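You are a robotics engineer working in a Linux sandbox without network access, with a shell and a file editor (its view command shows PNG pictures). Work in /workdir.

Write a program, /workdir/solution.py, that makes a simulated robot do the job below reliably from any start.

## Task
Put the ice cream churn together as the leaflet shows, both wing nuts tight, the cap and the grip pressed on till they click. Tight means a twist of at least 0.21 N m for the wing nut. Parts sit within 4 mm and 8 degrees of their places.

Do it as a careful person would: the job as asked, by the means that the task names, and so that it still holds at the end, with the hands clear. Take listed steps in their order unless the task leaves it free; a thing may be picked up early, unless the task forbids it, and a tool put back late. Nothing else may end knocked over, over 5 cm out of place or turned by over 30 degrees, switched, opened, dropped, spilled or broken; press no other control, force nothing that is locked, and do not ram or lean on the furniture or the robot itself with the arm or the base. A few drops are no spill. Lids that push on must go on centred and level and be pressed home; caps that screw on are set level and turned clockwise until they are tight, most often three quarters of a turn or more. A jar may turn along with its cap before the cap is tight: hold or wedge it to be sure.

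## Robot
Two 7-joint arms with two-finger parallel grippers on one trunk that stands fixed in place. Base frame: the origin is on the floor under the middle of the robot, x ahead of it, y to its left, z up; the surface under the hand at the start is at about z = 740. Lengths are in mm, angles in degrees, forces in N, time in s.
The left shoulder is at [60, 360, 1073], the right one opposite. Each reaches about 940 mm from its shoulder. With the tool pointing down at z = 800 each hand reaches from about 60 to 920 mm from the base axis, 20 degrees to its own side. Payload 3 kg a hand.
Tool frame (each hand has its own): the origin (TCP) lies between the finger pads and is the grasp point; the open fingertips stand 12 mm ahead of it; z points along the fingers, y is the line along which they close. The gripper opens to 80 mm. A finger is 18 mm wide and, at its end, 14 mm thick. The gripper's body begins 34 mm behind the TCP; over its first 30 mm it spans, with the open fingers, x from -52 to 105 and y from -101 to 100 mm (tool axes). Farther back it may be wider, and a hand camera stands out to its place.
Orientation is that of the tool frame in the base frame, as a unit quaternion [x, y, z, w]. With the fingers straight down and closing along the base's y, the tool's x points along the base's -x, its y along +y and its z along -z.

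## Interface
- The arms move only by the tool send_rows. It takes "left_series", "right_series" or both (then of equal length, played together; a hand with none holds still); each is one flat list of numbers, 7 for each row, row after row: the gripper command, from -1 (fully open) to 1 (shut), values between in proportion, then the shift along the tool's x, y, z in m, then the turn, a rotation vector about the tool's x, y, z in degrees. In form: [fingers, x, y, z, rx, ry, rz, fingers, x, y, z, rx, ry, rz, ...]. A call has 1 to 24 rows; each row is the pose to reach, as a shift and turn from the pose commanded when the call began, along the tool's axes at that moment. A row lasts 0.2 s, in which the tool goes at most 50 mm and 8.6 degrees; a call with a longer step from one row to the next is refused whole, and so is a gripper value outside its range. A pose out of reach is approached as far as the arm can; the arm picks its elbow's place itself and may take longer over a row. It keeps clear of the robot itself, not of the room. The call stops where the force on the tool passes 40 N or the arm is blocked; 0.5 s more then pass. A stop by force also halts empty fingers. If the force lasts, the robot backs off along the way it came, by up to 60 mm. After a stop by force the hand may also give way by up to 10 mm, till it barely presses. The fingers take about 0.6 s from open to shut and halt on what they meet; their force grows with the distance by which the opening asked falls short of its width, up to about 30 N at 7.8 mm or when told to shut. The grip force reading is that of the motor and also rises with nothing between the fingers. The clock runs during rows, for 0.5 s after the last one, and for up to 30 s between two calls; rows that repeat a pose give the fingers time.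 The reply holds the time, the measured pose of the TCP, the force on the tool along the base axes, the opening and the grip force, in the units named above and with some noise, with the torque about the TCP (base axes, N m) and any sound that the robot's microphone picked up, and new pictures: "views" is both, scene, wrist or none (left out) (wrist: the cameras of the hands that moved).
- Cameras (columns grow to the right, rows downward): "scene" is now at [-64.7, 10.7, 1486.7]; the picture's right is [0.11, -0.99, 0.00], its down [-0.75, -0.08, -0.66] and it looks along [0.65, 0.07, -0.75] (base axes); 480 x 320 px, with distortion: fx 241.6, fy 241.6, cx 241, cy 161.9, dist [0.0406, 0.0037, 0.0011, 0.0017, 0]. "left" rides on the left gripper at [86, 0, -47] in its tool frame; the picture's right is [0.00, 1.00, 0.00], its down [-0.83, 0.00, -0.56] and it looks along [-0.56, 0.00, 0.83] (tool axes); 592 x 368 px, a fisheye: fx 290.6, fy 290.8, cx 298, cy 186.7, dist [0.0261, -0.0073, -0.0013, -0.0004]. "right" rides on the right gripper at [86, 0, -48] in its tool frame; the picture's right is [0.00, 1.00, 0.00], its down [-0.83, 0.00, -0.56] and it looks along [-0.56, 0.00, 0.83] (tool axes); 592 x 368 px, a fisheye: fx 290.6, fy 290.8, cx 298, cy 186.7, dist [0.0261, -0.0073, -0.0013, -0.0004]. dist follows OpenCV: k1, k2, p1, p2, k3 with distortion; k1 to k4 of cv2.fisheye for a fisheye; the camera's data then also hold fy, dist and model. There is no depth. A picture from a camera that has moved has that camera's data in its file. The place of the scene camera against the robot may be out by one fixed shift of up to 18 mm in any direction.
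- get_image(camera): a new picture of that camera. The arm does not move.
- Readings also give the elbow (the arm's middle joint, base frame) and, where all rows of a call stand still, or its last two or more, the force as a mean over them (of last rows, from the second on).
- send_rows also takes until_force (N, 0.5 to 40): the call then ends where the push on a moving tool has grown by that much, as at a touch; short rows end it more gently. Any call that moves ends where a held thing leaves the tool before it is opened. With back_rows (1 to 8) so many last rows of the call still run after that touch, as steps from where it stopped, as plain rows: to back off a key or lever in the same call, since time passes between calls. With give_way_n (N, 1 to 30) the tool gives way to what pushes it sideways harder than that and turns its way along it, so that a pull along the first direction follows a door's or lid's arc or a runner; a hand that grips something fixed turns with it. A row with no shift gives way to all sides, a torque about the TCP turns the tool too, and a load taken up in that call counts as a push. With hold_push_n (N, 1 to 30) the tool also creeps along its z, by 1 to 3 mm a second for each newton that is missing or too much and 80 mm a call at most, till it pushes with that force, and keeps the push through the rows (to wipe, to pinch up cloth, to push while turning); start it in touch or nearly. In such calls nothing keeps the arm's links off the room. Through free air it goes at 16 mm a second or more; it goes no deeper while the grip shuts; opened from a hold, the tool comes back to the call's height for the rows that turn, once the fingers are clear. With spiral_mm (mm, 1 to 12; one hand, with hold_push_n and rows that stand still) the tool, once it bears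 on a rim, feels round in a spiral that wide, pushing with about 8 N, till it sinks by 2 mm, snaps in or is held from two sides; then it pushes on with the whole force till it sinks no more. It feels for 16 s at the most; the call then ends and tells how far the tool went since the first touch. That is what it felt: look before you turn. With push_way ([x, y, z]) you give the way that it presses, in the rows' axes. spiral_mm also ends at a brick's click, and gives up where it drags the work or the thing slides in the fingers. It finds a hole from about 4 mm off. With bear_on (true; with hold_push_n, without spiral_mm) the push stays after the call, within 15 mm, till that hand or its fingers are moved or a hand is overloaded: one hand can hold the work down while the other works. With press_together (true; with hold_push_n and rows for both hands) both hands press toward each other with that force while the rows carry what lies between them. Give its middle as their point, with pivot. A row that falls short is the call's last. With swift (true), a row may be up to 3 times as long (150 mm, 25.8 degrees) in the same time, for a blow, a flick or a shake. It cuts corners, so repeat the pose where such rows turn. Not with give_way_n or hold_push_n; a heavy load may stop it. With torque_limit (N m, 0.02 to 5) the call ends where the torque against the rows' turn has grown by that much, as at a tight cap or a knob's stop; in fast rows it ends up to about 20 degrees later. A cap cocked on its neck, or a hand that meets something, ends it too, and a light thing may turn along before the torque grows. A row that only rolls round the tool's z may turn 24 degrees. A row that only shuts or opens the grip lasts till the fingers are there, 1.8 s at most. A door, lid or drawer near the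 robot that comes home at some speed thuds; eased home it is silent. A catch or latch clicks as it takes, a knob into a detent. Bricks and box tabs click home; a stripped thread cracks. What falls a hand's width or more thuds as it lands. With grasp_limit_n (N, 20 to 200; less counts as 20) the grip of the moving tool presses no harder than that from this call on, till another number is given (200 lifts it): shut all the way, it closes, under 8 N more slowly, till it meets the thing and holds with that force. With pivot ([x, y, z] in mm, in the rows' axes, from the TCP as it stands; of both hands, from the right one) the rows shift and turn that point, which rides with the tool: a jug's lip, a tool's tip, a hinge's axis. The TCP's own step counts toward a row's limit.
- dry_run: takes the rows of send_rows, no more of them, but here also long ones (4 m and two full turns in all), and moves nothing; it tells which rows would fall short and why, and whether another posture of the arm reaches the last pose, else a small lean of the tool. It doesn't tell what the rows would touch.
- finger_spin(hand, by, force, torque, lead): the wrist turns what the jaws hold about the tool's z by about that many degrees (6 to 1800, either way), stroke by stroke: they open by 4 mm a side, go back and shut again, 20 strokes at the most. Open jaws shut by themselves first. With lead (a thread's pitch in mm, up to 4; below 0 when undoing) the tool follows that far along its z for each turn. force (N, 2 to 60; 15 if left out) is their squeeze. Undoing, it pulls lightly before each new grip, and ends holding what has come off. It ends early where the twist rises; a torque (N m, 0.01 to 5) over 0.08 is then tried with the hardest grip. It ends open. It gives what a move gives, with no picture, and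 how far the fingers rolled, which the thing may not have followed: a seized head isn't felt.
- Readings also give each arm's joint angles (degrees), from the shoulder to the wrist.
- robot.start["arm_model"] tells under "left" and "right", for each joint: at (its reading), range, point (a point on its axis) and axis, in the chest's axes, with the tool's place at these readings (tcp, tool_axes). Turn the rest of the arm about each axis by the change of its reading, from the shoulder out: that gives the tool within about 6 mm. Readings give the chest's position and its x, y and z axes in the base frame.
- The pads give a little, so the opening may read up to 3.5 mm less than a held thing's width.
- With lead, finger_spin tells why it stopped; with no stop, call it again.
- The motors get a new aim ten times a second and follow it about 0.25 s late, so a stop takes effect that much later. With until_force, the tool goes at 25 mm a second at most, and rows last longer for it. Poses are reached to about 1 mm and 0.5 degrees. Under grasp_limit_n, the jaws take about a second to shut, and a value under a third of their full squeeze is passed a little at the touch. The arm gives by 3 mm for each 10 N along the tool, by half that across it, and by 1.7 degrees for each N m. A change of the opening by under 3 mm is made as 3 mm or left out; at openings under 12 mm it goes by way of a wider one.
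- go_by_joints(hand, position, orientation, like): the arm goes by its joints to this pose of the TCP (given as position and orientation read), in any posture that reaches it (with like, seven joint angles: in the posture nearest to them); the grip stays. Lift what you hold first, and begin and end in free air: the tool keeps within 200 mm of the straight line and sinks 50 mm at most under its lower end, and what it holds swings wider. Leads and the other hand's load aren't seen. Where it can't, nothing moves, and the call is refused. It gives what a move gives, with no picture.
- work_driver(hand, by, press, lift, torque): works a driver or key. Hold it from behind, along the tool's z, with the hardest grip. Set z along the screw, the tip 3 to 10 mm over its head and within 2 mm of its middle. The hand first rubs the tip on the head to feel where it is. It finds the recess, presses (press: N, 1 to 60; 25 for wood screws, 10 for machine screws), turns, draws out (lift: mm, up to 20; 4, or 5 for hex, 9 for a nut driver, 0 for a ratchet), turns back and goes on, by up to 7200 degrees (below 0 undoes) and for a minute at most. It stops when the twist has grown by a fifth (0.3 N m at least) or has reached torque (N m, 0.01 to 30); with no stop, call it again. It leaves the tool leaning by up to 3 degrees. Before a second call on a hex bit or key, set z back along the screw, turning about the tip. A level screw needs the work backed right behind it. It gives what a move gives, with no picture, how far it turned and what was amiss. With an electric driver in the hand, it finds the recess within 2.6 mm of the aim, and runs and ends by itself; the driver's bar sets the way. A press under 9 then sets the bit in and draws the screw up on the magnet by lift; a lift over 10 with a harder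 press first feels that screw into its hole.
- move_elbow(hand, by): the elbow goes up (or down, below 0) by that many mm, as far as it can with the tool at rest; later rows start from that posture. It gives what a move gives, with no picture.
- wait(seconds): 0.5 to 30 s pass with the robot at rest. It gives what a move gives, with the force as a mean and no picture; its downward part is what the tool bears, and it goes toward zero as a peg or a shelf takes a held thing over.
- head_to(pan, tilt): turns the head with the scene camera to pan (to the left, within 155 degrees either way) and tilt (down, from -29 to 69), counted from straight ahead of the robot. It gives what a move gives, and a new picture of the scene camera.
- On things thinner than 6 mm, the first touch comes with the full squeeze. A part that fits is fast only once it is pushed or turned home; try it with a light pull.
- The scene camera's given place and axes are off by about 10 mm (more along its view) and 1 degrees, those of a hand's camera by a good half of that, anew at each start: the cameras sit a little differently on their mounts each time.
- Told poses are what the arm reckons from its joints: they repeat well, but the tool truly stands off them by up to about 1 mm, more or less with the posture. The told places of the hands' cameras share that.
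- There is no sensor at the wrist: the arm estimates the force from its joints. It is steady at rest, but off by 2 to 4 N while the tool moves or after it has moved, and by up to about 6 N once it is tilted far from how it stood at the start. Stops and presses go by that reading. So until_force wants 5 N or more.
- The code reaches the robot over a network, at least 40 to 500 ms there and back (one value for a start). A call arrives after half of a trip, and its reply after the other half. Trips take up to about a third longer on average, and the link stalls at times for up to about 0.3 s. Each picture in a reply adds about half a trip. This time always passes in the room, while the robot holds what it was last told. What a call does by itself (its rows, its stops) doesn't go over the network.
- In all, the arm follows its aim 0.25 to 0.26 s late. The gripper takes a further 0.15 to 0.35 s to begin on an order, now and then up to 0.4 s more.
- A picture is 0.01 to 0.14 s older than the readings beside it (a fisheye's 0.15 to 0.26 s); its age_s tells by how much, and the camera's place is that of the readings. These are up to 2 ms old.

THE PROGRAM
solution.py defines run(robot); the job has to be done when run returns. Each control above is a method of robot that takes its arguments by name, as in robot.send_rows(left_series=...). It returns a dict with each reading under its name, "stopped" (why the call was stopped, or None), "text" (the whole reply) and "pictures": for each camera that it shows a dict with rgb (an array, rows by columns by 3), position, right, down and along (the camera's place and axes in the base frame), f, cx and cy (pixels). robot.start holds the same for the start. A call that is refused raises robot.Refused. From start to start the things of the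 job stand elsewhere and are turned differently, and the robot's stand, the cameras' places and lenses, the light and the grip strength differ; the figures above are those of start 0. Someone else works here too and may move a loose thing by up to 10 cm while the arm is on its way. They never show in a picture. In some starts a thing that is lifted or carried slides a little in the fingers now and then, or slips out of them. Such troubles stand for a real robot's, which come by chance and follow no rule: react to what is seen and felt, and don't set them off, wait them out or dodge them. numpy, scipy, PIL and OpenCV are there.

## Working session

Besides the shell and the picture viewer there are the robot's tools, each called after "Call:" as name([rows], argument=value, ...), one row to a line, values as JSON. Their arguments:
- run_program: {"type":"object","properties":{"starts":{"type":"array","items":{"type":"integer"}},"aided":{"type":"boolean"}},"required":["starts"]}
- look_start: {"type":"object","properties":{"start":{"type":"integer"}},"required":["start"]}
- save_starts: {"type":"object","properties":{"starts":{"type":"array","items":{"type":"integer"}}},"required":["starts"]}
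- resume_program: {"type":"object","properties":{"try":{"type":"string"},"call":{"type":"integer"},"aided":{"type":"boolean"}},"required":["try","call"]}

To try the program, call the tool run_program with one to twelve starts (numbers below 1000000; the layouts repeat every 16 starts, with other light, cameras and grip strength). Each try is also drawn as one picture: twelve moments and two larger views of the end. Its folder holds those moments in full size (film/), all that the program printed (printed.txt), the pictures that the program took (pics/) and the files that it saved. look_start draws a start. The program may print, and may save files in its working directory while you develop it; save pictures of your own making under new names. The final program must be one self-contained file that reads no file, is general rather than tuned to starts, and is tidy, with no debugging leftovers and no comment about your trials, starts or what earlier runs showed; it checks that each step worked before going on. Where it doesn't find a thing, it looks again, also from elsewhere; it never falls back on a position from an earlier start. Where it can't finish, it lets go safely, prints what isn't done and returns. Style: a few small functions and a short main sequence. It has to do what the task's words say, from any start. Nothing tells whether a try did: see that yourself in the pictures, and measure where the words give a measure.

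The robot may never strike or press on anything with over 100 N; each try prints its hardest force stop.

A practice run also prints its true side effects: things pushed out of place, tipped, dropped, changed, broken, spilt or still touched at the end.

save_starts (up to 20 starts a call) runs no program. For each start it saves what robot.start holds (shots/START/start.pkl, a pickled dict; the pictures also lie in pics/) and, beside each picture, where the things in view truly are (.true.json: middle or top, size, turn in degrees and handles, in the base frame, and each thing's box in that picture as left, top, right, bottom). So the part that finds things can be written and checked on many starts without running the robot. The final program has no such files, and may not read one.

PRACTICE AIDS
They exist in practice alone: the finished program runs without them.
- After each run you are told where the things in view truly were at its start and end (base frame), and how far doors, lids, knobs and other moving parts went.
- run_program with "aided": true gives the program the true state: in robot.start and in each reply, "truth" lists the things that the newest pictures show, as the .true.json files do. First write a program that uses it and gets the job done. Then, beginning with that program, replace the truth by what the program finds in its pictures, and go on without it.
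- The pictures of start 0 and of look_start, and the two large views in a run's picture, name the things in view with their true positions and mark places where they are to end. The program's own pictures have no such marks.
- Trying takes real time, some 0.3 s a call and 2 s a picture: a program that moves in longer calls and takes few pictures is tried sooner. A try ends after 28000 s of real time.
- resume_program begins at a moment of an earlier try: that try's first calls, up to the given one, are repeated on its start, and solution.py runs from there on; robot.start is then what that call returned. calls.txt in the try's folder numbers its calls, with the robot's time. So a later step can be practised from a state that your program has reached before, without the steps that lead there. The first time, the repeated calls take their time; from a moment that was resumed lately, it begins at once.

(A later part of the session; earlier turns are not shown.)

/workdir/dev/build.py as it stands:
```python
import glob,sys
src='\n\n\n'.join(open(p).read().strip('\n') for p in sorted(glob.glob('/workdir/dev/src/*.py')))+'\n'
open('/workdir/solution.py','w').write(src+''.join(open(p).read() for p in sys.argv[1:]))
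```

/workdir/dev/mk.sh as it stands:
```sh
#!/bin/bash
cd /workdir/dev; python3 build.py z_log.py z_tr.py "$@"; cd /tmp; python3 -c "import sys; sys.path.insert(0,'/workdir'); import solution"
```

```bash
cd /workdir/dev && cat src/g_plan.py src/h_look.py
```

```text
# ---------------------------------------------------------------- choosing hand, grasp and place

PITCHES = (0, 10, -10, 15, -15, 20, -20, 30, -30, 38, -38, -45, -55, -65)
HOVER = 100.0
FAIR = 80.0
DEAD_END = 2000.0

Transfer = collections.namedtuple("Transfer", "cost hand tool hold goal")


def opening(width):
    """How far the fingers open round a thing of this width."""
    return min(width + 13, WIDE)


def rough_holds(shape, at):
    """Holds on a small lying part, in each level direction in which its outermost points face each other."""
    for yaw in range(0, 360, 15):
        way = at[:3, :3].T @ heading(bearing(at[:3, 2]) + yaw)
        reach = shape.points @ way
        near, far = (shape.points[abs(reach - end) < 1.5].mean(0) for end in (reach.min(), reach.max()))
        skew = np.linalg.norm(np.cross(far - near, way))
        if skew < 9:
            yield Hold((near + far) / 2, way, np.ptp(reach), ROUGH + 5 * skew)


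def off_table(T, width):
    """Whether the gripper at a pose keeps clear of the table while it opens round a thing of this width."""
    under = lowest(T, gripper_boxes(opening(width))) - TABLE
    return under[:2].min() > 0.5 and under[2:].min() > 3.5


def grasps(part, at):
    """The tool poses that hold a part that stands at a pose, each with its hold."""
    tumbled = lean(at) > 30 and part.shape.radius < 30
    for hold in [*part.holds, *(rough_holds(part.shape, at) if tumbled else ())]:
        point, way = apply(at, hold.point), at[:3, :3] @ hold.way
        roll = 0 if abs(way[2]) < 0.13 else math.degrees(math.asin(np.clip(way[2], -1, 1)))
        for pitch in PITCHES if abs(roll) < (30 if hold.cost == SLANTED else 1) else ():
            corner = np.array([9 * np.sign(pitch), 0, 9])
            T = tool_at(*point, bearing(way) - 90, pitch, roll)
            share = 1 - min(part.bite, point[2] - TABLE - 1) / -(T[2, :3] @ corner)
            T = T @ pose(*-(3 * UP + max(share, 0) * corner))
            if off_table(T, hold.width):
                yield T, hold


def awkwardness(hand, T):
    """A rough cost of a tool pose: it is best upright, with the wrist near the middle of its turn."""
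    return 1.5 * abs(yaw_pitch(T)[1]) + abs(hand.chain.twist(T) + 20) / 8


def free_spots(bench, part, hands):
    """Places on the table with room around them, the handiest for these hands first."""
    cells = GRID[::6, ::6][bench.top[::6, ::6] & (GRID[::6, ::6, 0] > 400) & (abs(GRID[::6, ::6, 1]) < 480)]
    room = cdist(cells[:, :2], bench.obstacles(part)[::3, :2]).min(1)
    reach = cdist(cells[:, :2], [hand.chain.shoulder[:2] for hand in hands])
    aside = abs(cells[:, 1:2] - [hand.chain.shoulder[1] for hand in hands]) / reach
    score = np.minimum(room, 170) - 0.8 * np.maximum(abs(reach - 670) - 60, 0).max(1)
    score[(room < part.shape.radius + 35) | (aside.max(1) > 0.75)] = -math.inf
    for _ in range(3):
        if np.isfinite(score.max()):
            spot = cells[score.argmax()]
            score[np.linalg.norm(cells - spot, axis=1) < 90] = -math.inf
            yield spot


def settled(T):
    """Where a part comes to rest when it is let go on the table."""
    return T if lean(T) > 30 else pose(*T[:2, 3], TABLE, yaw_of(T))


def on_table(part):
    """A part's pose, with its foot just on the table if it was measured about there."""
    over = apply(part.pose, part.shape.points)[:, 2].min() - TABLE
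    return raised(part.pose, -over) if over < 5 else part.pose


class Planner:
    """Plans transfers of one part, or of the tub with all that is on it, while all else stands still."""

    def __init__(self, bench, part, ignored=()):
        moving = bench.churn() if part is bench.tub else [part]
        self.bench, self.hands, self.part, self.risks = bench, bench.hands, part, {}
        self.bulk = np.concatenate([apply(inverse(part.pose) @ other.pose, other.shape.bulk) for other in moving])
        self.points = bench.obstacles(*moving, *ignored)

    def spots(self):
        """For each hand, the free spots where it may put the part down."""
        shared = list(free_spots(self.bench, self.part, self.hands))
        return {hand: [*free_spots(self.bench, self.part, [hand]), *shared] for hand in self.hands}

    def risk(self, hand, poses, width, margin):
        """A cost for coming near things or the arm's limits on the way to the first of the poses."""
        key = (hand.side, np.round(poses[0], 2).tobytes(), len(poses))
        if key not in self.risks:
            self.risks[key], boxes, rooms = math.inf, gripper_boxes(opening(width)), []
            for T in poses:
                rooms.append(gap(T, boxes, self.points))
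                if rooms[-1] < max(margin / 2, 1):
                    return math.inf
            slack = posture(hand, poses[0], self.points)
            slack = slack if slack < 3 else min(slack, posture(hand, poses[-1], self.points))
            if slack >= 3:
                lacks = np.array([5 * margin - min(rooms), margin - min(rooms), 30 - slack, 9 - slack])
                self.risks[key] = float(lacks.clip(0) @ [3, 40, 2, 20])
        return self.risks[key]

    def pickup(self, hand, at, tool, width):
        """The risk of bringing the open fingers round the part."""
        poses = [backed(tool, distance) for distance in (0, 12, 25, 50, 75, HOVER)]
        if any(gap(T, gripper_boxes(width + 13), self.bulk) < 1.5 for T in poses[:4]):
            return math.inf
        missed = sum(alike(at @ tool, T) for T in self.part.misses)
        return self.risk(hand, [at @ T for T in poses], width, 4.0) + 150 * missed

    def least_risk(self):
        """The risk of the best way to take the part where it is, or of the first that is fair."""
        at, least = on_table(self.part), math.inf
        for (T, hold), hand in itertools.product(grasps(self.part, at), self.hands):
            least = min(least, self.pickup(hand, at, inverse(at) @ T, hold.width))
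            if least < FAIR:
                break
        return least

    def transfers(self, at, goals, rise, margin):
        """Transfers from a pose down onto one of goals(hand, tool, hold) from that high above it, the best first."""
        queue, order = [], itertools.count()

        def add(transfer, cost, checked):
            total = transfer.cost + cost
            if total < math.inf:
                heapq.heappush(queue, (total, next(order), checked, transfer._replace(cost=total)))

        for (T, hold), hand in itertools.product(grasps(self.part, at), self.hands):
            add(Transfer(hold.cost, hand, inverse(at) @ T, hold, None), awkwardness(hand, T), False)
        while queue:
            *_, checked, transfer = heapq.heappop(queue)
            _, hand, tool, hold, goal = transfer
            if checked:
                yield transfer
            elif goal is not None:
                poses = [raised(goal @ tool, dz) for dz in (0, 20, 50, rise)]
                add(transfer, self.risk(hand, poses, hold.width, margin), True)
            elif next(goals(hand, tool, hold), None) is not None:
                risk = self.pickup(hand, at, tool, hold.width)
                for goal in goals(hand, tool, hold) if risk < math.inf else ():
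                    cost = risk + awkwardness(hand, goal @ tool) + min(lean(goal), 30) ** 2 / 5
                    add(transfer._replace(goal=goal), cost, False)

    def onto(self, at, seats, rise):
        """Transfers of the upright part onto one of the seats."""
        def goals(hand, tool, hold):
            return (seat for seat in seats if hold.cost < ROUGH and least < yaw_pitch(seat @ tool)[1] < most)

        least, most = self.part.pitches
        return self.transfers(at, goals, rise, 1.0)

    def aside(self, at, turns=(0,), most=181):
        """Transfers to a free spot that tip the part by one of the turns, so that it leans by less than most."""
        def goals(hand, tool, hold):
            pitch = yaw_pitch(at @ tool)[1]
            for T in (tool_at(0, 0, 0, 0, pitch + angle) @ inverse(tool) for angle in turns):
                T = resting(self.part.shape, T) if lean(T) < most else None
                if T is not None and off_table(T @ tool, hold.width):
                    yield from (pose(*spot[:2], 0, yaw) @ T for spot in self.spots[hand] for yaw in ANY_YAW)
        return self.transfers(at, goals, 40, 4.0)

    def righting(self, at):
        """Transfers that stand a lying part up, or lay one down that is upside down."""
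        turns = np.outer([1, -1], min(lean(at), 105) - np.array([0, 10, 20, 30])).ravel()
        return self.aside(at, turns, 23 if lean(at) < 110 else min(lean(at) - 65, self.part.topples))

    def leading(self, transfers, followers):
        """The least cost of one of these transfers with the best of followers(pose) after it, and that transfer."""
        tried, options = [], [(math.inf, None)]
        for transfer in itertools.islice(transfers, 400):
            T = settled(transfer.goal)
            if transfer.cost > options[0][0] - 20 or len(tried) > 40:
                break
            if not any(alike(self.part.shape.aligned(T, other), other) for other in tried):
                tried.append(T)
                after = next(followers(T), None)
                options.append((transfer.cost + (after.cost if after else DEAD_END), transfer))
                options.sort(key=lambda option: option[0])
        return options[0]

    def next_move(self, seats, rise):
        """The next transfer on the part's way to one of the seats (or None), and whether it is the last."""
        def onward(T):
            return self.onto(T, seats, rise) if lean(T) < 30 else self.righting(T)

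        at = on_table(self.part)
        upright = lean(at) < 30
        transfer = next(onward(at), None) if upright else self.leading(onward(at), onward)[1]
        cost = transfer.cost if transfer else DEAD_END
        if cost > (170 if upright else 280):
            longer, first = self.leading(self.aside(at), onward)
            if longer + (60 if upright else 20) < cost:
                return first, False
        return transfer, upright
# ---------------------------------------------------------------- looking

LOOKOUTS = [(570, 100, 0), (570, 350, 0)]
MORE_LOOKOUTS = [(740, 150, -60), (450, 200, -40), (720, 450, -50), (700, 0, 50), (430, 450, 0)]
FOUND, SURE = 0.5, 0.62


def look_from(bench, hand, x, y, z, yaw, pitch):
    """A picture from a pose, or from as near to it as the arm can come."""
    points, inwards = bench.obstacles(), -heading(bearing([x, y, 0] - hand.chain.shoulder))
    poses = (pose(*back * inwards) @ tool_at(x, y, z, yaw, pitch) for back in range(0, 400, 20))
    T = next((T for T in poses if posture(hand, T, points) > 18), None)
    if T is not None:
        travel(bench, hand, T)
    return hand.look()


def look_down(bench, hand, lookouts):
    """Pictures of the table from high up, on the hand's own side."""
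    sign, hand.jaws = hand.chain.sign, WIDE
    return [look_from(bench, hand, x, sign * y, 1100, sign * yaw, -20) for x, y, yaw in lookouts]


def find_tub(bench, hand):
    """Finds the tub, and on it the true place of this hand's camera. Returns the pictures."""
    views = []
    for lookouts in (LOOKOUTS, MORE_LOOKOUTS):
        views += look_down(bench, hand, lookouts)
        for x, y, _ in patches(TUB, pose(z=TABLE), views, GRID[..., 0] > 330, count=1):
            ahead, close = bearing([x, y, 0] - hand.chain.shoulder), []
            for yaw, z, pitch in ((0, 985, 0), (-70, 1000, -5), (70, 1000, -5), (0, 1010, 15), (0, 1000, -20)):
                at = [x, y, z] - 3 * pitch * heading(ahead + yaw)
                close.append(look_from(bench, hand, *at, ahead + yaw, pitch))
            T = match_colour(TUB, [pose(x, y, TABLE)], close, 48, 12)[0]
            for _ in range(2):
                T, agreed = calibrate(T, close)
                if agreed > 0.52:
                    bench.tub.pose = T
                    return views + close
                hand.mount = np.zeros(6)
    raise Failed("the tub was not found")


def note_pose(bench, part, T, views):
    """Notes where a part was seen. A can that fell has the same outline either way round, so its ends are checked."""
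    reverse = part is bench.can and part.fell and mouth_shown(T, views, bench.others(part)) < 0
    part.pose = T @ pose(z=CAN.high[2]) @ turn([180, 0, 0]) if reverse else T


def recognise(bench, parts, views):
    """Looks for parts anywhere on the table in these pictures, the clear ones first. Returns those not found."""
    for part in parts:
        part.pose = None
    for least, part in itertools.product((SURE, FOUND), parts):
        if part.pose is None:
            T, merit = locate(part.shape, part.ways(), views, bench.top, bench.others(part))
            if merit > least:
                note_pose(bench, part, T, views)
    return [part for part in parts if part.pose is None]


def find(bench, parts, views=()):
    """Finds parts in the pictures at hand, else in new ones from more and more places."""
    missing, views = recognise(bench, parts, views), list(views)
    for lookouts in (LOOKOUTS, MORE_LOOKOUTS):
        if missing:
            views += [view for hand in bench.hands for view in look_down(bench, hand, lookouts)]
            missing = recognise(bench, missing, views)
    if missing:
        raise Failed(f"the {missing[0].name} was not found")


def find_label(bench, views):
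    """Turns the tub's frame so that its label is on the -y side, as in the leaflet."""
    sides = sorted([bench.tub.pose, bench.tub.pose @ pose(yaw=180)], key=lambda T: -T[0, 1])
    for hand in sorted(bench.hands, key=lambda hand: hand.chain.shoulder @ sides[0][:3, 1]):
        if np.ptp([label_shown(T, views) for T in sides]) < 0.004:
            x, y, _ = apply(sides[0], [0, -120, 0])
            views = [*views, look_from(bench, hand, x, y, 980, bearing(sides[0][:3, 1]), 0)]
    bench.tub.pose = max(sides, key=lambda T: label_shown(T, views))


def survey(bench):
    """Finds the tub, the table and the parts. One that doesn't show now is looked for again when its turn comes."""
    views = [view for hand in bench.hands for view in find_tub(bench, hand)]
    bench.map_table(views)
    with contextlib.suppress(Failed):
        find(bench, bench.parts[1:], views)
    find_label(bench, views)
```

```bash
cd /workdir/dev && cat src/i_handle.py src/j_job.py
```

```text
# ---------------------------------------------------------------- taking and setting down

def find_again(bench, part, view):
    """Measures a resting part in a close picture. Returns whether it is still where it was thought to be."""
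    before, others = part.pose, bench.others(part)
    if apply(before, part.shape.points)[:, 2].min() > TABLE + 10:
        T, agreed = snap(part.shape, before, [view], [2, 2, 2, 2, 2, 4], others)
        merit = 1.5 * agreed
    else:
        T, merit = rest_fit(part.shape, before, [view], others, shaded=lean(before) > 30)
    if merit < 0.75 or part.fell:
        around = np.linalg.norm(GRID[..., :2] - apply(before, part.shape.middle)[:2], axis=2) < 140
        elsewhere = locate(part.shape, part.ways(), [view], around & bench.top, others)
        if elsewhere.merit > merit + 0.04:
            T, merit = elsewhere
    if merit < FOUND:
        find(bench, [part])
        return False
    note_pose(bench, part, part.shape.aligned(T, before), [view])
    return alike(part.pose, before, 8, 8)


def approach(bench, part, transfer):
    """Brings the open fingers round a part, measuring it on the way. Returns whether it stayed for that."""
    hand, tool = transfer.hand, transfer.tool
    hand.jaws = opening(transfer.hold.width)
    travel(bench, hand, backed(part.pose @ tool, HOVER))
    views = [hand.look()]
    if not find_again(bench, part, views[0]):
        return False
    for distance in (45, 0):
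        stopped = hand.move(backed(part.pose @ tool, distance), until_force=10)
        views.append(hand.look())
        T = snap(part.shape, part.pose, views, [2, 2, 0.7, 0, 0, 2], bench.others(part)).pose
        if stopped or snap(part.shape, T, views[-1:], [1.5, 1.5, 1.5, 0, 0, 2], bench.others(part)).merit < 0.22:
            hand.move(backed(hand.pose, HOVER - distance))
            return False
        part.pose = T
    return True


def take(bench, part, transfer):
    """Grasps a part and lifts it a little. Returns whether that worked; if not, the grasp stays noted as a miss."""
    hand, hold = transfer.hand, transfer.hold
    part.misses.append(part.pose @ transfer.tool)
    if not approach(bench, part, transfer):
        return False
    x, _, z = (inverse(part.pose @ transfer.tool) @ hand.pose)[:3, 3]
    hand.shut()
    if not (max(hold.width - 4.5, 1.5) if hold.cost < ROUGH else 0.3 * hold.width) < hand.width < hold.width + 4:
        hand.open(opening(hold.width))
        hand.move(backed(hand.pose, HOVER))
        return False
    part.misses.pop()
    hand.planned = pose(-x, 0, -z) @ inverse(transfer.tool)
    hand.hold(part, hand.planned)
    hand.move(raised(hand.pose, 15), step=5)
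    if hold.cost < ROUGH:
        measure_load(hand, hand.look())
    return True


def search_load(hand, view, others):
    """The best fit for a held part that has slid and turned between the pads by more than a little."""
    shape, tool, doubt = hand.load.shape, hand.pose, [3, 2, 3, 5, 6, 5]
    turns = itertools.product(range(-16, 17, 8), range(-24, 25, 8), (-10, 0, 10) if shape.radius > 30 else (0,))
    poses = [tool @ turn(angles) @ hand.grasp for angles in turns]
    poses = match_edges(shape, poses, [view], 9, others, plane=tool[:3, ::2].T)
    match = best(snap(shape, T, [view], doubt, others, tool) for T in [hand.load.pose, *poses[:8]])
    return snap(shape, match.pose, [view], doubt, others, tool)


def measure_load(hand, view, others=()):
    """Measures how the held part sits in the fingers. Returns the share of its edges that agree."""
    part = hand.load
    match = fit(part.shape, part.pose, [view], [0.1, 0.5, 0.1, 0.3, 0.3, 1], others, frame=hand.pose)
    slid = snap(part.shape, part.pose, [view], [3, 0.5, 3, 1, 6, 2], others, hand.pose)
    for other, margin in ((slid, 0.06), (search_load(hand, view, others), 0.1)):
        match = other if other.merit > match.merit + margin else match
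    hand.hold(part, inverse(hand.pose) @ part.shape.aligned(match.pose, part.pose))
    return match.merit


def check_load(bench, hand):
    """Measures the held part, and fails if it has slid so far that it has to be taken anew. Returns the picture."""
    view = hand.look()
    measure_load(hand, view, bench.others())
    slid = hand.grasp @ inverse(hand.planned)
    if np.linalg.norm(slid[:3, 3]) > 6 or np.linalg.norm(turn_of(slid)) > 5:
        raise Slipped(f"the {hand.load.name} slid in the fingers")
    return view


def carry_pose(hand, T):
    """The tool pose that puts the held part at T."""
    return T @ inverse(hand.grasp)


def descend(hand, T, above, step=1.0, force=6.0, share=1.0):
    """Takes the held part's foot to a height over a pose without turning it. Returns whether it touched on the way.

    It makes up for that share of the distance by which it is off to the side.
    """
    axes = T[:3, :3] if lean(T) < 5 else np.eye(3)
    shift = axes @ (((T - hand.load.pose)[:3, 3] @ axes + above * UP) * [share, share, 1])
    return bool(hand.move(pose(*shift) @ hand.pose, step=step, until_force=force))


def let_go(hand, rise=40.0):
    """Opens the fingers a little and raises the hand."""
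    hand.hold(None, None)
    hand.open(opening(hand.width))
    hand.move(raised(hand.pose, rise))


def set_down(bench, hand, goal):
    """Puts the held part on the table."""
    part = hand.load
    travel(bench, hand, carry_pose(hand, raised(goal, 40)))
    measure_load(hand, hand.look())
    if not alike(part.pose, goal, 15, 12):
        goal, part.fell = part.pose, True
    goal = raised(goal, TABLE - apply(goal, part.shape.points)[:, 2].min())
    hand.move(carry_pose(hand, raised(goal, 6)), until_force=10)
    descend(hand, goal, -1.5, 0.6, 5)
    part.pose = settled(goal)
    let_go(hand)


def put_aside(bench, hand):
    """Puts the held part on the handiest free spot, however it sits in the fingers."""
    part, planner = hand.load, Planner(bench, hand.load)
    goal = resting(part.shape, part.pose if lean(part.pose) > 30 else level(part.pose))

    def cost(T):
        poses = [raised(carry_pose(hand, T), dz) for dz in (0, 20, 50)]
        risk = min(planner.risk(hand, poses, hand.width, 4.0), 1000)
        return risk + awkwardness(hand, poses[0]) + apart(T, part.pose) / 10

    goals = [pose(*spot[:2], 0, yaw) @ goal for spot in planner.spots[hand] for yaw in ANY_YAW]
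    if not goals:
        raise Failed(f"there is no free spot for the {part.name}")
    set_down(bench, hand, min(goals, key=cost))


# ---------------------------------------------------------------- bringing a part to its seat

SEEN = 0.35


def measure_churn(bench, views, stud=None):
    """Measures the tub as this hand sees it from here; it may have been turned along about a stud."""
    frame = [bench.tub, bench.yoke] if bench.yoke.fitted else [bench.tub]
    group, others = Group([(part.shape, part.pose) for part in frame]), bench.others(*frame)
    T = settled(bench.tub.pose)
    if stud is not None:
        turned = [about(stud, pose(yaw=-angle)) @ T for angle in range(-4, 31, 2)]
        T = match_edges(group, turned, views, 4, steps=4)[0]
    match = snap(group, T, views, [2, 2, 1, 0, 0, 1], others)
    if match.merit < 0.42:
        starts = [T, match_colour(TUB, [T], views, 120, 20)[0]]
        turned = [start @ pose(yaw=yaw) for start in starts for yaw in range(-60, 61, 4)]
        poses = match_edges(group, turned, views[-1:], 24)[:4]
        match = best([match] + [snap(group, T, views, [3, 3, 1, 0, 0, 3], others) for T in poses])
    if match.merit < 0.33:
        raise Failed("the churn is not where it was")
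    bench.move_churn(match.pose)
    bench.move_churn(fit(TUB, match.pose, views, [0.7, 0.7, 0.5, 0, 0, 0.7], bench.others(bench.tub), FINE).pose)


def measure_fitted(bench, part, views, doubt):
    """Measures a part on the churn, from all round its place. It keeps its pose if too little of it shows."""
    starts = [(part.pose, FINE)] + [(pose(x, y) @ part.pose, FINE[2:]) for x, y in [(0, 0), *disc(2, count=6)]]
    matches = [fit(part.shape, T, views, doubt, bench.others(part), reaches) for T, reaches in starts]
    T, agreed = max(matches, key=lambda match: match.merit - 0.02 * apart(match.pose, part.pose))
    if agreed > 0.3:
        part.pose = T


def swung(bench, part, views):
    """The best match for the crank or its grip, which go round freely."""
    turned = [about(bench.crank.pose[:3, 3], pose(yaw=yaw)) @ part.pose for yaw in range(-40, 41, 2)]
    return match_edges(part.shape, turned, views, 1.5, bench.others(part), 2)[0]


def sight(bench, hand, host, seat, heights):
    """Lowers the held part by stages over its seat on a host, measuring both. Returns the seat's pose."""
    views = []
    for above in heights:
        T = carry_pose(hand, host.pose @ seat @ pose(z=above))
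        if not views or apart(hand.pose, T) > 8:
            travel(bench, hand, T)
        else:
            hand.move(T, until_force=10)
        views.append(check_load(bench, hand))
        measure_churn(bench, views)
        if host is bench.crank:
            host.pose = swung(bench, host, views)
    if host is not bench.tub:
        measure_fitted(bench, host, views, [0.7, 0.7, 0, 0, 0, 2])
    return host.pose @ seat


def height(hand, seat):
    """How far the held part is above its seat."""
    return (inverse(seat) @ hand.load.pose)[2, 3]


def steer(hand, seat, mouth):
    """Lowers the held part to the height where it enters, by short steps that each bring it nearer to the axis."""
    for count, above in enumerate(np.linspace(height(hand, seat), mouth, 5)[1:], 1):
        if descend(hand, seat, above, share=1 / count):
            return


def push(hand, force, **options):
    """Presses straight down, with the fingers as they are."""
    hand.send([hand.pose] * 4, hold_push_n=force, push_way=(-hand.pose[2, :3]).tolist(), **options)


def slide_on(bench, hand, seat, rest=1.5):
    """Lowers the held part to within rest of its seat, feeling its way in at a rim. Returns whether it got there."""
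    for feel in ({}, {}, {"spiral_mm": 2.5}, {"spiral_mm": 2.5}):
        descend(hand, seat, -1.5, 1.5, share=0)
        if height(hand, seat) > rest:
            push(hand, 7, **feel)
        if height(hand, seat) < rest:
            check_load(bench, hand)
            return True
    return False


def lower_dasher(bench, hand, seat):
    """Lowers the dasher into the middle of the can. Returns whether it got there."""
    before = hand.grasp
    descend(hand, seat, 97, share=0)
    check_load(bench, hand)
    if np.linalg.norm(turn_of(inverse(before) @ hand.grasp)) > 1.5 or descend(hand, seat, 14, 3, 8, share=0):
        return False
    view = check_load(bench, hand)
    measure_churn(bench, [view])
    measure_fitted(bench, bench.can, [view], [1, 1, 0, 0, 0, 0])
    seat = pose(*(bench.can.pose - seat)[:2, 3]) @ seat
    steer(hand, seat, 3)
    return slide_on(bench, hand, seat)


def lower_lid(bench, hand, seat):
    """Slides the lid down the shaft as far as the gripper can follow, and centres it over the can."""
    if not slide_on(bench, hand, seat @ pose(z=24)):
        return False
    steer(hand, pose(*(bench.can.pose - seat)[:2, 3]) @ seat, 11)
    return True


def lower_crank(bench, hand, seat):
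    """Slides the crank onto the square, and turns it, with the dasher, till it lies along the yoke."""
    if not slide_on(bench, hand, seat):
        return False
    motion = about(seat[:3, 3], pose(yaw=wrap(yaw_of(bench.tub.pose) - yaw_of(hand.load.pose))))
    hand.move(motion @ hand.pose, angle=2)
    bench.dasher.pose = motion @ bench.dasher.pose
    return True


def set_on_bead(bench, hand, seat):
    """Lowers the cap or the grip till it stands on the bead that it has to be pressed over."""
    return slide_on(bench, hand, seat, 4.5)


def follow_grip(bench, views):
    """Finds how far the crank has gone round with the grip on it."""
    grip, crank = bench.grip, bench.crank
    T, agreed = snap(GRIP, swung(bench, grip, views), views, [1, 1, 3, 2, 2, 0], bench.others(grip))
    if agreed > SEEN:
        grip.pose = T
        angle = bearing((T - crank.pose)[:3, 3]) - yaw_of(crank.pose)
        crank.pose = about(crank.pose[:3, 3], pose(yaw=angle)) @ crank.pose


def askew(bench):
    """The angle by which the crank is off its place along the yoke."""
    return abs(yaw_of(inverse(bench.tub.pose) @ bench.crank.pose))


def inspect(bench, hand, part):
    """Measures a part on the churn from two sides. Returns whether it is there."""
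    views, way = [hand.look()], hand.chain.sign * np.sign(-45 - hand.chain.twist(hand.pose))
    aside = about(part.pose[:3, 3], pose(yaw=55 * way)) @ hand.pose
    if posture(hand, aside, bench.obstacles()) > 8:
        travel(bench, hand, aside)
        views.append(hand.look())
    measure_churn(bench, views)
    if part is bench.grip:
        follow_grip(bench, views)
    part.pose, agreed = snap(part.shape, part.pose, views, [1, 1, 3, 2, 2, 4], bench.others(part))
    if bench.dasher.fitted:
        measure_fitted(bench, bench.dasher, views, [1, 1, 0, 0, 0, 3])
    if bench.crank.fitted and part is not bench.grip:
        measure_fitted(bench, bench.crank, views, [0.7, 0.7, 0.7, 1.5, 1.5, 3])
    return agreed > SEEN
```

```bash
cd /workdir/dev && cat src/k_fasten.py src/k_room.py src/l_main.py
```

```text
# ---------------------------------------------------------------- fastening

TIGHT = 0.33


def spin(hand, centre, angle, step=22.5, **options):
    """Turns the tool clockwise about a vertical axis. Returns why it stopped, or None."""
    count = max(math.ceil(abs(angle) / step), 1)
    return hand.send([about(centre, pose(yaw=-angle * (k + 1) / count)) @ hand.pose for k in range(count)], **options)


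def wound(hand):
    """How far clockwise the wrist stands from the middle of its turn."""
    return -hand.chain.sign * (hand.chain.twist(hand.pose) + 45)


def start_nut(bench, hand, seat):
    """Sets a nut on its stud and gives it its first turn. Returns whether the stud has entered it."""
    descend(hand, seat, 0, 0.6, share=0)
    spin(hand, seat[:3, 3], max(105 - wound(hand), 20), 15, hold_push_n=5)
    return slide_on(bench, hand, seat, 8.5)


def measure_nut(bench, nut, view):
    """Measures a nut on its stud. Returns whether it is there."""
    measure_churn(bench, [view], nut.pose[:3, 3])
    x, y, _ = apply(bench.tub.pose, [math.copysign(STUD, (inverse(bench.tub.pose) @ nut.pose)[0, 3]), 0, 0])
    turned = [pose(x, y, nut.pose[2, 3] + dz, yaw) for yaw in range(0, 180, 8) for dz in (-2, 0, 2)]
    T = match_edges(NUT, turned, [view], 1.6, bench.others(nut), 2)[0]
    T, agreed = fit(NUT, T, [view], [0.4, 0.4, 1, 0, 0, 5], bench.others(nut), FINE)
    if agreed > SEEN:
        nut.pose = T
    return agreed > SEEN


def regrip(bench, hand, nut, offset):
    """Winds the open fingers back, measures the nut, and shuts them on it at an angle to its wings."""
    hand.open(46)
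    for angle in (-75, -30, -60):
        spin(hand, hand.pose[:3, 3], angle - wound(hand))
        if measure_nut(bench, nut, hand.look()):
            break
    else:
        nut.lose()
        raise Failed("the wing nut is not on its stud")
    yaw = yaw_pitch(hand.pose)[0]
    yaw += wrap(yaw_of(nut.pose) + offset - yaw + 30, 180) - 30
    hand.follow([tool_at(*nut.pose[:2, 3], nut.pose[2, 3] + 20, yaw)])
    hand.shut()


def run_down(hand, nut, idle, **options):
    """One stroke with a nut held by its wing tips, which slip once it is down. Returns whether they did."""
    for count in range(math.ceil((100 - wound(hand)) / 90), 0, -1):
        before = hand.pose
        stopped = spin(hand, nut.pose[:3, 3], (106 - wound(hand)) / count, torque_limit=0.35, **options)
        nut.pose = raised(nut.pose, -abs(turn_of(inverse(before) @ hand.pose)[2]) / 360)
        if stopped or hand.width < 29:
            return True
        idle.append(hand.torque[2])
    return False


def tighten(hand, nut, idle):
    """One stroke by short steps with a nut held by its hub. Returns whether it is tight."""
    twists = [0.0] * 9
    for _ in range(math.ceil((105 - wound(hand)) / 4)):
        spin(hand, nut.pose[:3, 3], 4, 2)
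        twists.append(hand.torque[2] - np.mean(idle))
        if np.mean(twists[-3:]) > TIGHT or np.mean(twists[-9:]) > 0.8 * TIGHT:
            return True
    return False


def screw_down(bench, nut):
    """Turns a nut down its stud till it is tight."""
    hand, T = handiest(bench, [tool_at(*apply(nut.pose, 20 * UP), yaw) for yaw in ANY_YAW])
    if np.linalg.norm((hand.pose - T)[:3, 3]) > 8:
        hand.jaws = 46
        travel(bench, hand, T)
    idle, down = [0.0], False
    for _ in range(24):
        regrip(bench, hand, nut, -20 if down else 90)
        above = nut.pose[2, 3] - bench.yoke.pose[2, 3] - 12
        if not down:
            down = run_down(hand, nut, idle, **({"hold_push_n": 5} if above > 4.5 else {})) and above < 2
        elif tighten(hand, nut, idle):
            hand.open(46)
            measure_nut(bench, nut, hand.look())
            hand.move(raised(hand.pose, 40))
            return
    raise Failed("the wing nut did not get tight")


def touch(bench, poses, width):
    """Lowers the fingertips till they meet what lies under the handiest of these poses. Returns the hand."""
    hand, T = handiest(bench, poses)
    hand.jaws = width
    travel(bench, hand, raised(T, 20))
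    hand.move(raised(T, -4), step=1.5, until_force=6)
    return hand


def press_cap(bench, cap, clicks=1):
    """Presses on the cap with the shut fingertips, harder and harder, till that many clicks hold."""
    hand = touch(bench, [tool_at(*apply(cap.pose, 29 * UP), yaw) for yaw in ANY_YAW], 0)
    for _ in range(18):
        if bench.clicks() < clicks and hand.force[2] < 38:
            hand.move(raised(hand.pose, -1.5), step=0.75)
    hand.move(raised(hand.pose, 30))
    if bench.clicks() < clicks:
        raise Failed("the cap did not click")


def press_grip(bench, grip):
    """Presses the grip on with one fingertip. The other holds the cap down, which the crank would lever off."""
    out = level(bench.crank.pose)[:3, 0]
    pivot, axis = apply(bench.cap.pose, 17 * UP) - 3 * out, np.cross(out, UP)
    poses = [tool_at(*pivot, bearing(out) - 90 * side, 0, 11.5 * side) @ pose(0, 37.5 * side, -12) for side in (1, -1)]
    hand = touch(bench, poses, 47)
    for _ in range(26):
        if bench.clicks() < 2 and np.linalg.norm(hand.force) < 31:
            hand.move(pose(*-2 * UP - 0.2 * out) @ hand.pose, step=1)
        elif bench.clicks() < 2 and np.linalg.norm(hand.force) < 39:
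            hand.move(about(pivot, turn(-0.8 * axis)) @ hand.pose, angle=0.4)
    hand.move(raised(hand.pose, 30))
    if bench.clicks() < 2:
        press_cap(bench, bench.cap, bench.clicks() + 1)
    if bench.clicks() < 2:
        raise Failed(f"the {grip.name} did not click")
    true_crank(bench, hand)


def true_crank(bench, hand):
    """Turns the crank back along the yoke if it has strayed, by closing the fingers loosely round its grip."""
    for _ in range(2):
        if not inspect(bench, hand, bench.grip) or askew(bench) < 2.5:
            return
        middle, along = apply(bench.tub.pose, [CRANK_PIN + 1, 0, 196]), yaw_of(bench.tub.pose)
        hand, T = handiest(bench, [tool_at(*middle, along + yaw) for yaw in (0, 180)])
        hand.jaws = WIDE
        travel(bench, hand, raised(T, 40))
        if not hand.move(T, until_force=8):
            hand.open(27)
        let_go(hand, 60)


def shake_lid(bench, hand):
    """Moves the dasher round the can's middle, so that a lid that rests on the rim drops in."""
    x, y, z = apply(bench.dasher.pose, 155 * UP)
    yaw = yaw_pitch(hand.pose)[0]
    yaw += wrap(yaw_of(bench.dasher.pose) - yaw, 90)
    hand.jaws = 24
    travel(bench, hand, tool_at(x, y, z + 25, yaw))
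    hand.move(tool_at(x, y, z, yaw), until_force=8)
    hand.shut()
    middle = tool_at(*bench.can.pose[:2, 3], z, yaw)
    circle = [pose(*1.8 * heading(angle) + 2 * UP) @ middle for angle in range(0, 540, 30)]
    hand.send(circle + [raised(middle, 2), middle])
    let_go(hand, 60)


# ---------------------------------------------------------------- making room

def drags(bench):
    """The places that the churn can be dragged to with both studs in easy reach, the nearest first."""
    home, points = bench.tub.pose, bench.obstacles(*bench.churn())
    shoulders = [hand.chain.shoulder[:2] for hand in bench.hands]
    cells = GRID[::8, ::8][cv2.erode(bench.top.astype(np.uint8), np.ones((41, 41)))[::8, ::8] > 0]

    def room(T):
        return cdist(apply(T, TUB.bulk[::5]), points).min()

    for T in sorted((pose(x, y, TABLE, yaw_of(home)) for x, y, _ in cells), key=lambda T: apart(T, home)):
        studs = apply(T, [[STUD, 0, 0], [-STUD, 0, 0]])
        if 30 < apart(T, home) < 260 and T[0, 3] > 450 and cdist(studs[:, :2], shoulders).min(1).max() < 730:
            if all(room(home + share * (T - home)) > min(room(home), 25) for share in (0.2, 0.4, 0.6, 0.8, 1)):
                yield T


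def roomier_place(bench, part, ignored, wanted):
    """The shortest drag of the churn after which a part can be taken with that little risk, or None."""
    home, planner = bench.tub.pose, Planner(bench, bench.tub)
    for T in drags(bench):
        bench.move_churn(T)
        risk = Planner(bench, part, ignored).least_risk()
        bench.move_churn(home)
        transfer = risk < wanted and next(planner.transfers(home, lambda *grasp: iter([T]), 60, 4.0), None)
        if transfer:
            return transfer
    return None


def drag_churn(bench, transfer):
    """Drags the churn by a bracket. It goes a little too far and back, so that it stands flat when it is let go."""
    hand = transfer.hand
    hand.jaws = opening(transfer.hold.width)
    travel(bench, hand, backed(bench.tub.pose @ transfer.tool, 60))
    measure_churn(bench, [hand.look()])
    if not hand.move(bench.tub.pose @ transfer.tool, until_force=8):
        hand.shut()
        shift = (transfer.goal - bench.tub.pose)[:3, 3] * [1, 1, 0]
        hand.follow([pose(*shift * (1 + past / np.linalg.norm(shift))) @ hand.pose for past in (8, 0)], step=5)
        bench.move_churn(settled(hand.pose @ inverse(transfer.tool)))
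    hand.open()
    hand.move(raised(hand.pose, 60))
    measure_churn(bench, [hand.look()])


def make_room(bench, part):
    """Moves the churn or a loose part if it keeps the hands from this part. Returns whether it tried that."""
    loose = [other for other in bench.parts if other not in (part, *bench.churn()) and other.pose is not None]

    def risk(*ignored):
        return Planner(bench, part, ignored).least_risk()

    wanted = max(risk(*loose, *bench.churn()) + 30, FAIR)
    if risk() <= wanted:
        return False
    if risk(*loose) > wanted:
        transfer = roomier_place(bench, part, loose, wanted)
        if transfer:
            drag_churn(bench, transfer)
            return True
    near = [other for other in loose if apart(other.pose, part.pose) < 150 + other.shape.radius]
    for other in sorted(near, key=lambda other: (risk(other), apart(other.pose, part.pose))):
        transfer = risk(*near) < risk() - 30 and next(Planner(bench, other).aside(on_table(other)), None)
        if transfer:
            if take(bench, other, transfer):
                set_down(bench, transfer.hand, transfer.goal)
            return True
    return False


# ---------------------------------------------------------------- the job

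Step = collections.namedtuple("Step", "part host x z yaws looks mouth lower fasten", defaults=[None])


def leaflet(bench):
    """The steps in their order.

    A part sits at x and z on its host, turned by one of the yaws. It is looked at from the heights in looks over that
    seat and enters at mouth; lower takes it on from there, and fasten makes it fast.
    """
    b = bench
    return [Step(b.can, b.tub, 0, 14, ANY_YAW, (170, 90, 22), 12, slide_on),
            Step(b.dasher, b.can, 0, 4, range(0, 360, 90), (166, 136, 112), 102, lower_dasher),
            Step(b.lid, b.dasher, 0, 95, ANY_YAW, (135, 105, 80), 67, lower_lid),
            Step(b.yoke, b.tub, 0, 139.7, (0, 180), (100, 60, 35), 25, slide_on),
            Step(b.nuts[0], b.tub, STUD, 151.7, ANY_YAW, (70, 40, 22), 13.5, start_nut, screw_down),
            Step(b.nuts[1], b.tub, -STUD, 151.7, ANY_YAW, (70, 40, 22), 13.5, start_nut, screw_down),
            Step(b.bush, b.dasher, 0, 121.7, ANY_YAW, (105, 75, 52), 40, slide_on),
            Step(b.crank, b.dasher, 0, 141.7, (0,), (85, 55, 32), 19, lower_crank),
            Step(b.cap, b.dasher, 0, 159.7, ANY_YAW, (70, 40, 19), 9, set_on_bead, press_cap),
            Step(b.grip, b.crank, CRANK_PIN, 8, ANY_YAW, (95, 65, 41), 31, set_on_bead, press_grip)]


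def seat_of(step):
    return step.host.pose @ pose(step.x, 0, step.z)


def fetch(bench, step):
    """Gets a part into a hand, held so that it can go onto its seat. Returns that transfer."""
    part = step.part
    for _ in range(14):
        if make_room(bench, part):
            continue
        seats = [level(seat_of(step) @ pose(0, 0, 10 * (part is bench.lid), yaw)) for yaw in step.yaws]
        transfer, last = Planner(bench, part).next_move(seats, step.looks[0])
        if transfer is None:
            break
        if take(bench, part, transfer):
            if last:
                return transfer
            set_down(bench, transfer.hand, transfer.goal)
    part.lose()
    raise Failed(f"the {part.name} could not be taken")


def seated(bench, hand, step):
    """Looks whether a part sits in its place, and notes what it sees."""
    part = step.part
    part.fitted = True
    if not (measure_nut(bench, part, hand.look()) if part.shape is NUT else inspect(bench, hand, part)):
        part.lose()
    elif part.shape is not NUT:
        part.pose, seat = part.shape.aligned(part.pose, bench.tub.pose), seat_of(step)
        off = inverse(seat) @ part.pose
        part.fitted = (np.linalg.norm(off[:2, 3]) < 3.5 and -3.5 < off[2, 3] < (4.5 if step.fasten else 2.5)
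                       and lean(off) < (7 if step.fasten else 4) and (part is not bench.crank or askew(bench) < 20))
        if part.fitted and part is not bench.crank:
            part.pose = seat if part is bench.yoke else pose(*part.pose[:2, 3], seat[2, 3], yaw_of(part.pose))
    return part.fitted


def place(bench, step):
    """Fetches a part, lowers it onto its seat, lets go and looks whether it sits there."""
    part, host, transfer = step.part, step.host, fetch(bench, step)
    hand, seat = transfer.hand, pose(step.x, 0, step.z, yaw_of(transfer.goal) - yaw_of(host.pose))
    for _ in range(3):
        at = sight(bench, hand, host, seat, step.looks)
        steer(hand, at, step.mouth)
        if step.lower(bench, hand, at):
            break
        hand.move(raised(hand.pose, step.looks[0] - height(hand, at)), step=10)
    else:
        raise Failed(f"the {part.name} did not go on")
    part.fitted = True
    let_go(hand, 0 if part.shape is NUT else 60)
    if part.shape is NUT:
        return
    part.pose = host.pose @ seat
    if not seated(bench, hand, step) and part is bench.lid and part.pose is not None:
        shake_lid(bench, hand)
        seated(bench, hand, step)
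    if not part.fitted:
        raise Failed(f"the {part.name} does not sit in its place")


def look_for(bench, step):
    """Finds a part that has fallen: on its seat, or else on the table."""
    x, y, z = seat_of(step)[:3, 3]
    hand = min(bench.hands, key=lambda hand: abs(hand.chain.shoulder[1] - y))
    hand.jaws = WIDE
    look_from(bench, hand, x, y, max(z + 110, 975), bearing([x, y, 0] - hand.chain.shoulder), 0)
    step.part.pose = raised(seat_of(step), 9 * (step.part.shape is NUT))
    if not seated(bench, hand, step):
        stood = step.part.pose
        try:
            find(bench, [step.part])
        except Failed:
            step.part.pose = stood
            raise


def free_hands(bench):
    """Puts aside whatever a hand still holds."""
    for hand in bench.hands:
        if hand.load:
            put_aside(bench, hand)


def install(bench, step):
    """Puts a part in its place and makes it fast. After a mishap it takes stock and tries again."""
    patience = 30
    while True:
        try:
            free_hands(bench)
            if step.part.pose is None:
                look_for(bench, step)
            if not step.part.fitted:
                place(bench, step)
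            if step.fasten:
                step.fasten(bench, step.part)
            return
        except Failed as mishap:
            patience -= 1 if isinstance(mishap, Slipped) else 5
            if patience <= 0:
                raise


def withdraw(bench):
    """Puts down what the hands hold, and takes them clear."""
    for hand in bench.hands:
        with contextlib.suppress(Failed):
            free_hands(bench)
        with contextlib.suppress(Failed):
            let_go(hand, 0)
            park(bench, hand)


def run(robot):
    bench = Bench(robot)
    steps = leaflet(bench)
    try:
        survey(bench)
        while steps:
            install(bench, steps[0])
            steps.pop(0)
    except Exception as trouble:
        print(f"Stopped: {trouble}. Not done:", ", ".join(step.part.name for step in steps))
    withdraw(bench)
```

```bash
cd /workdir/dev && ./mk.sh && tail -5 /workdir/solution.py
```

```text
        try: return f(*a)
        except Failed: raise
        except Exception: log('EXCEPTION', traceback.format_exc()); raise
    globals()[name] = g
_guard('install'); _guard('survey')
```

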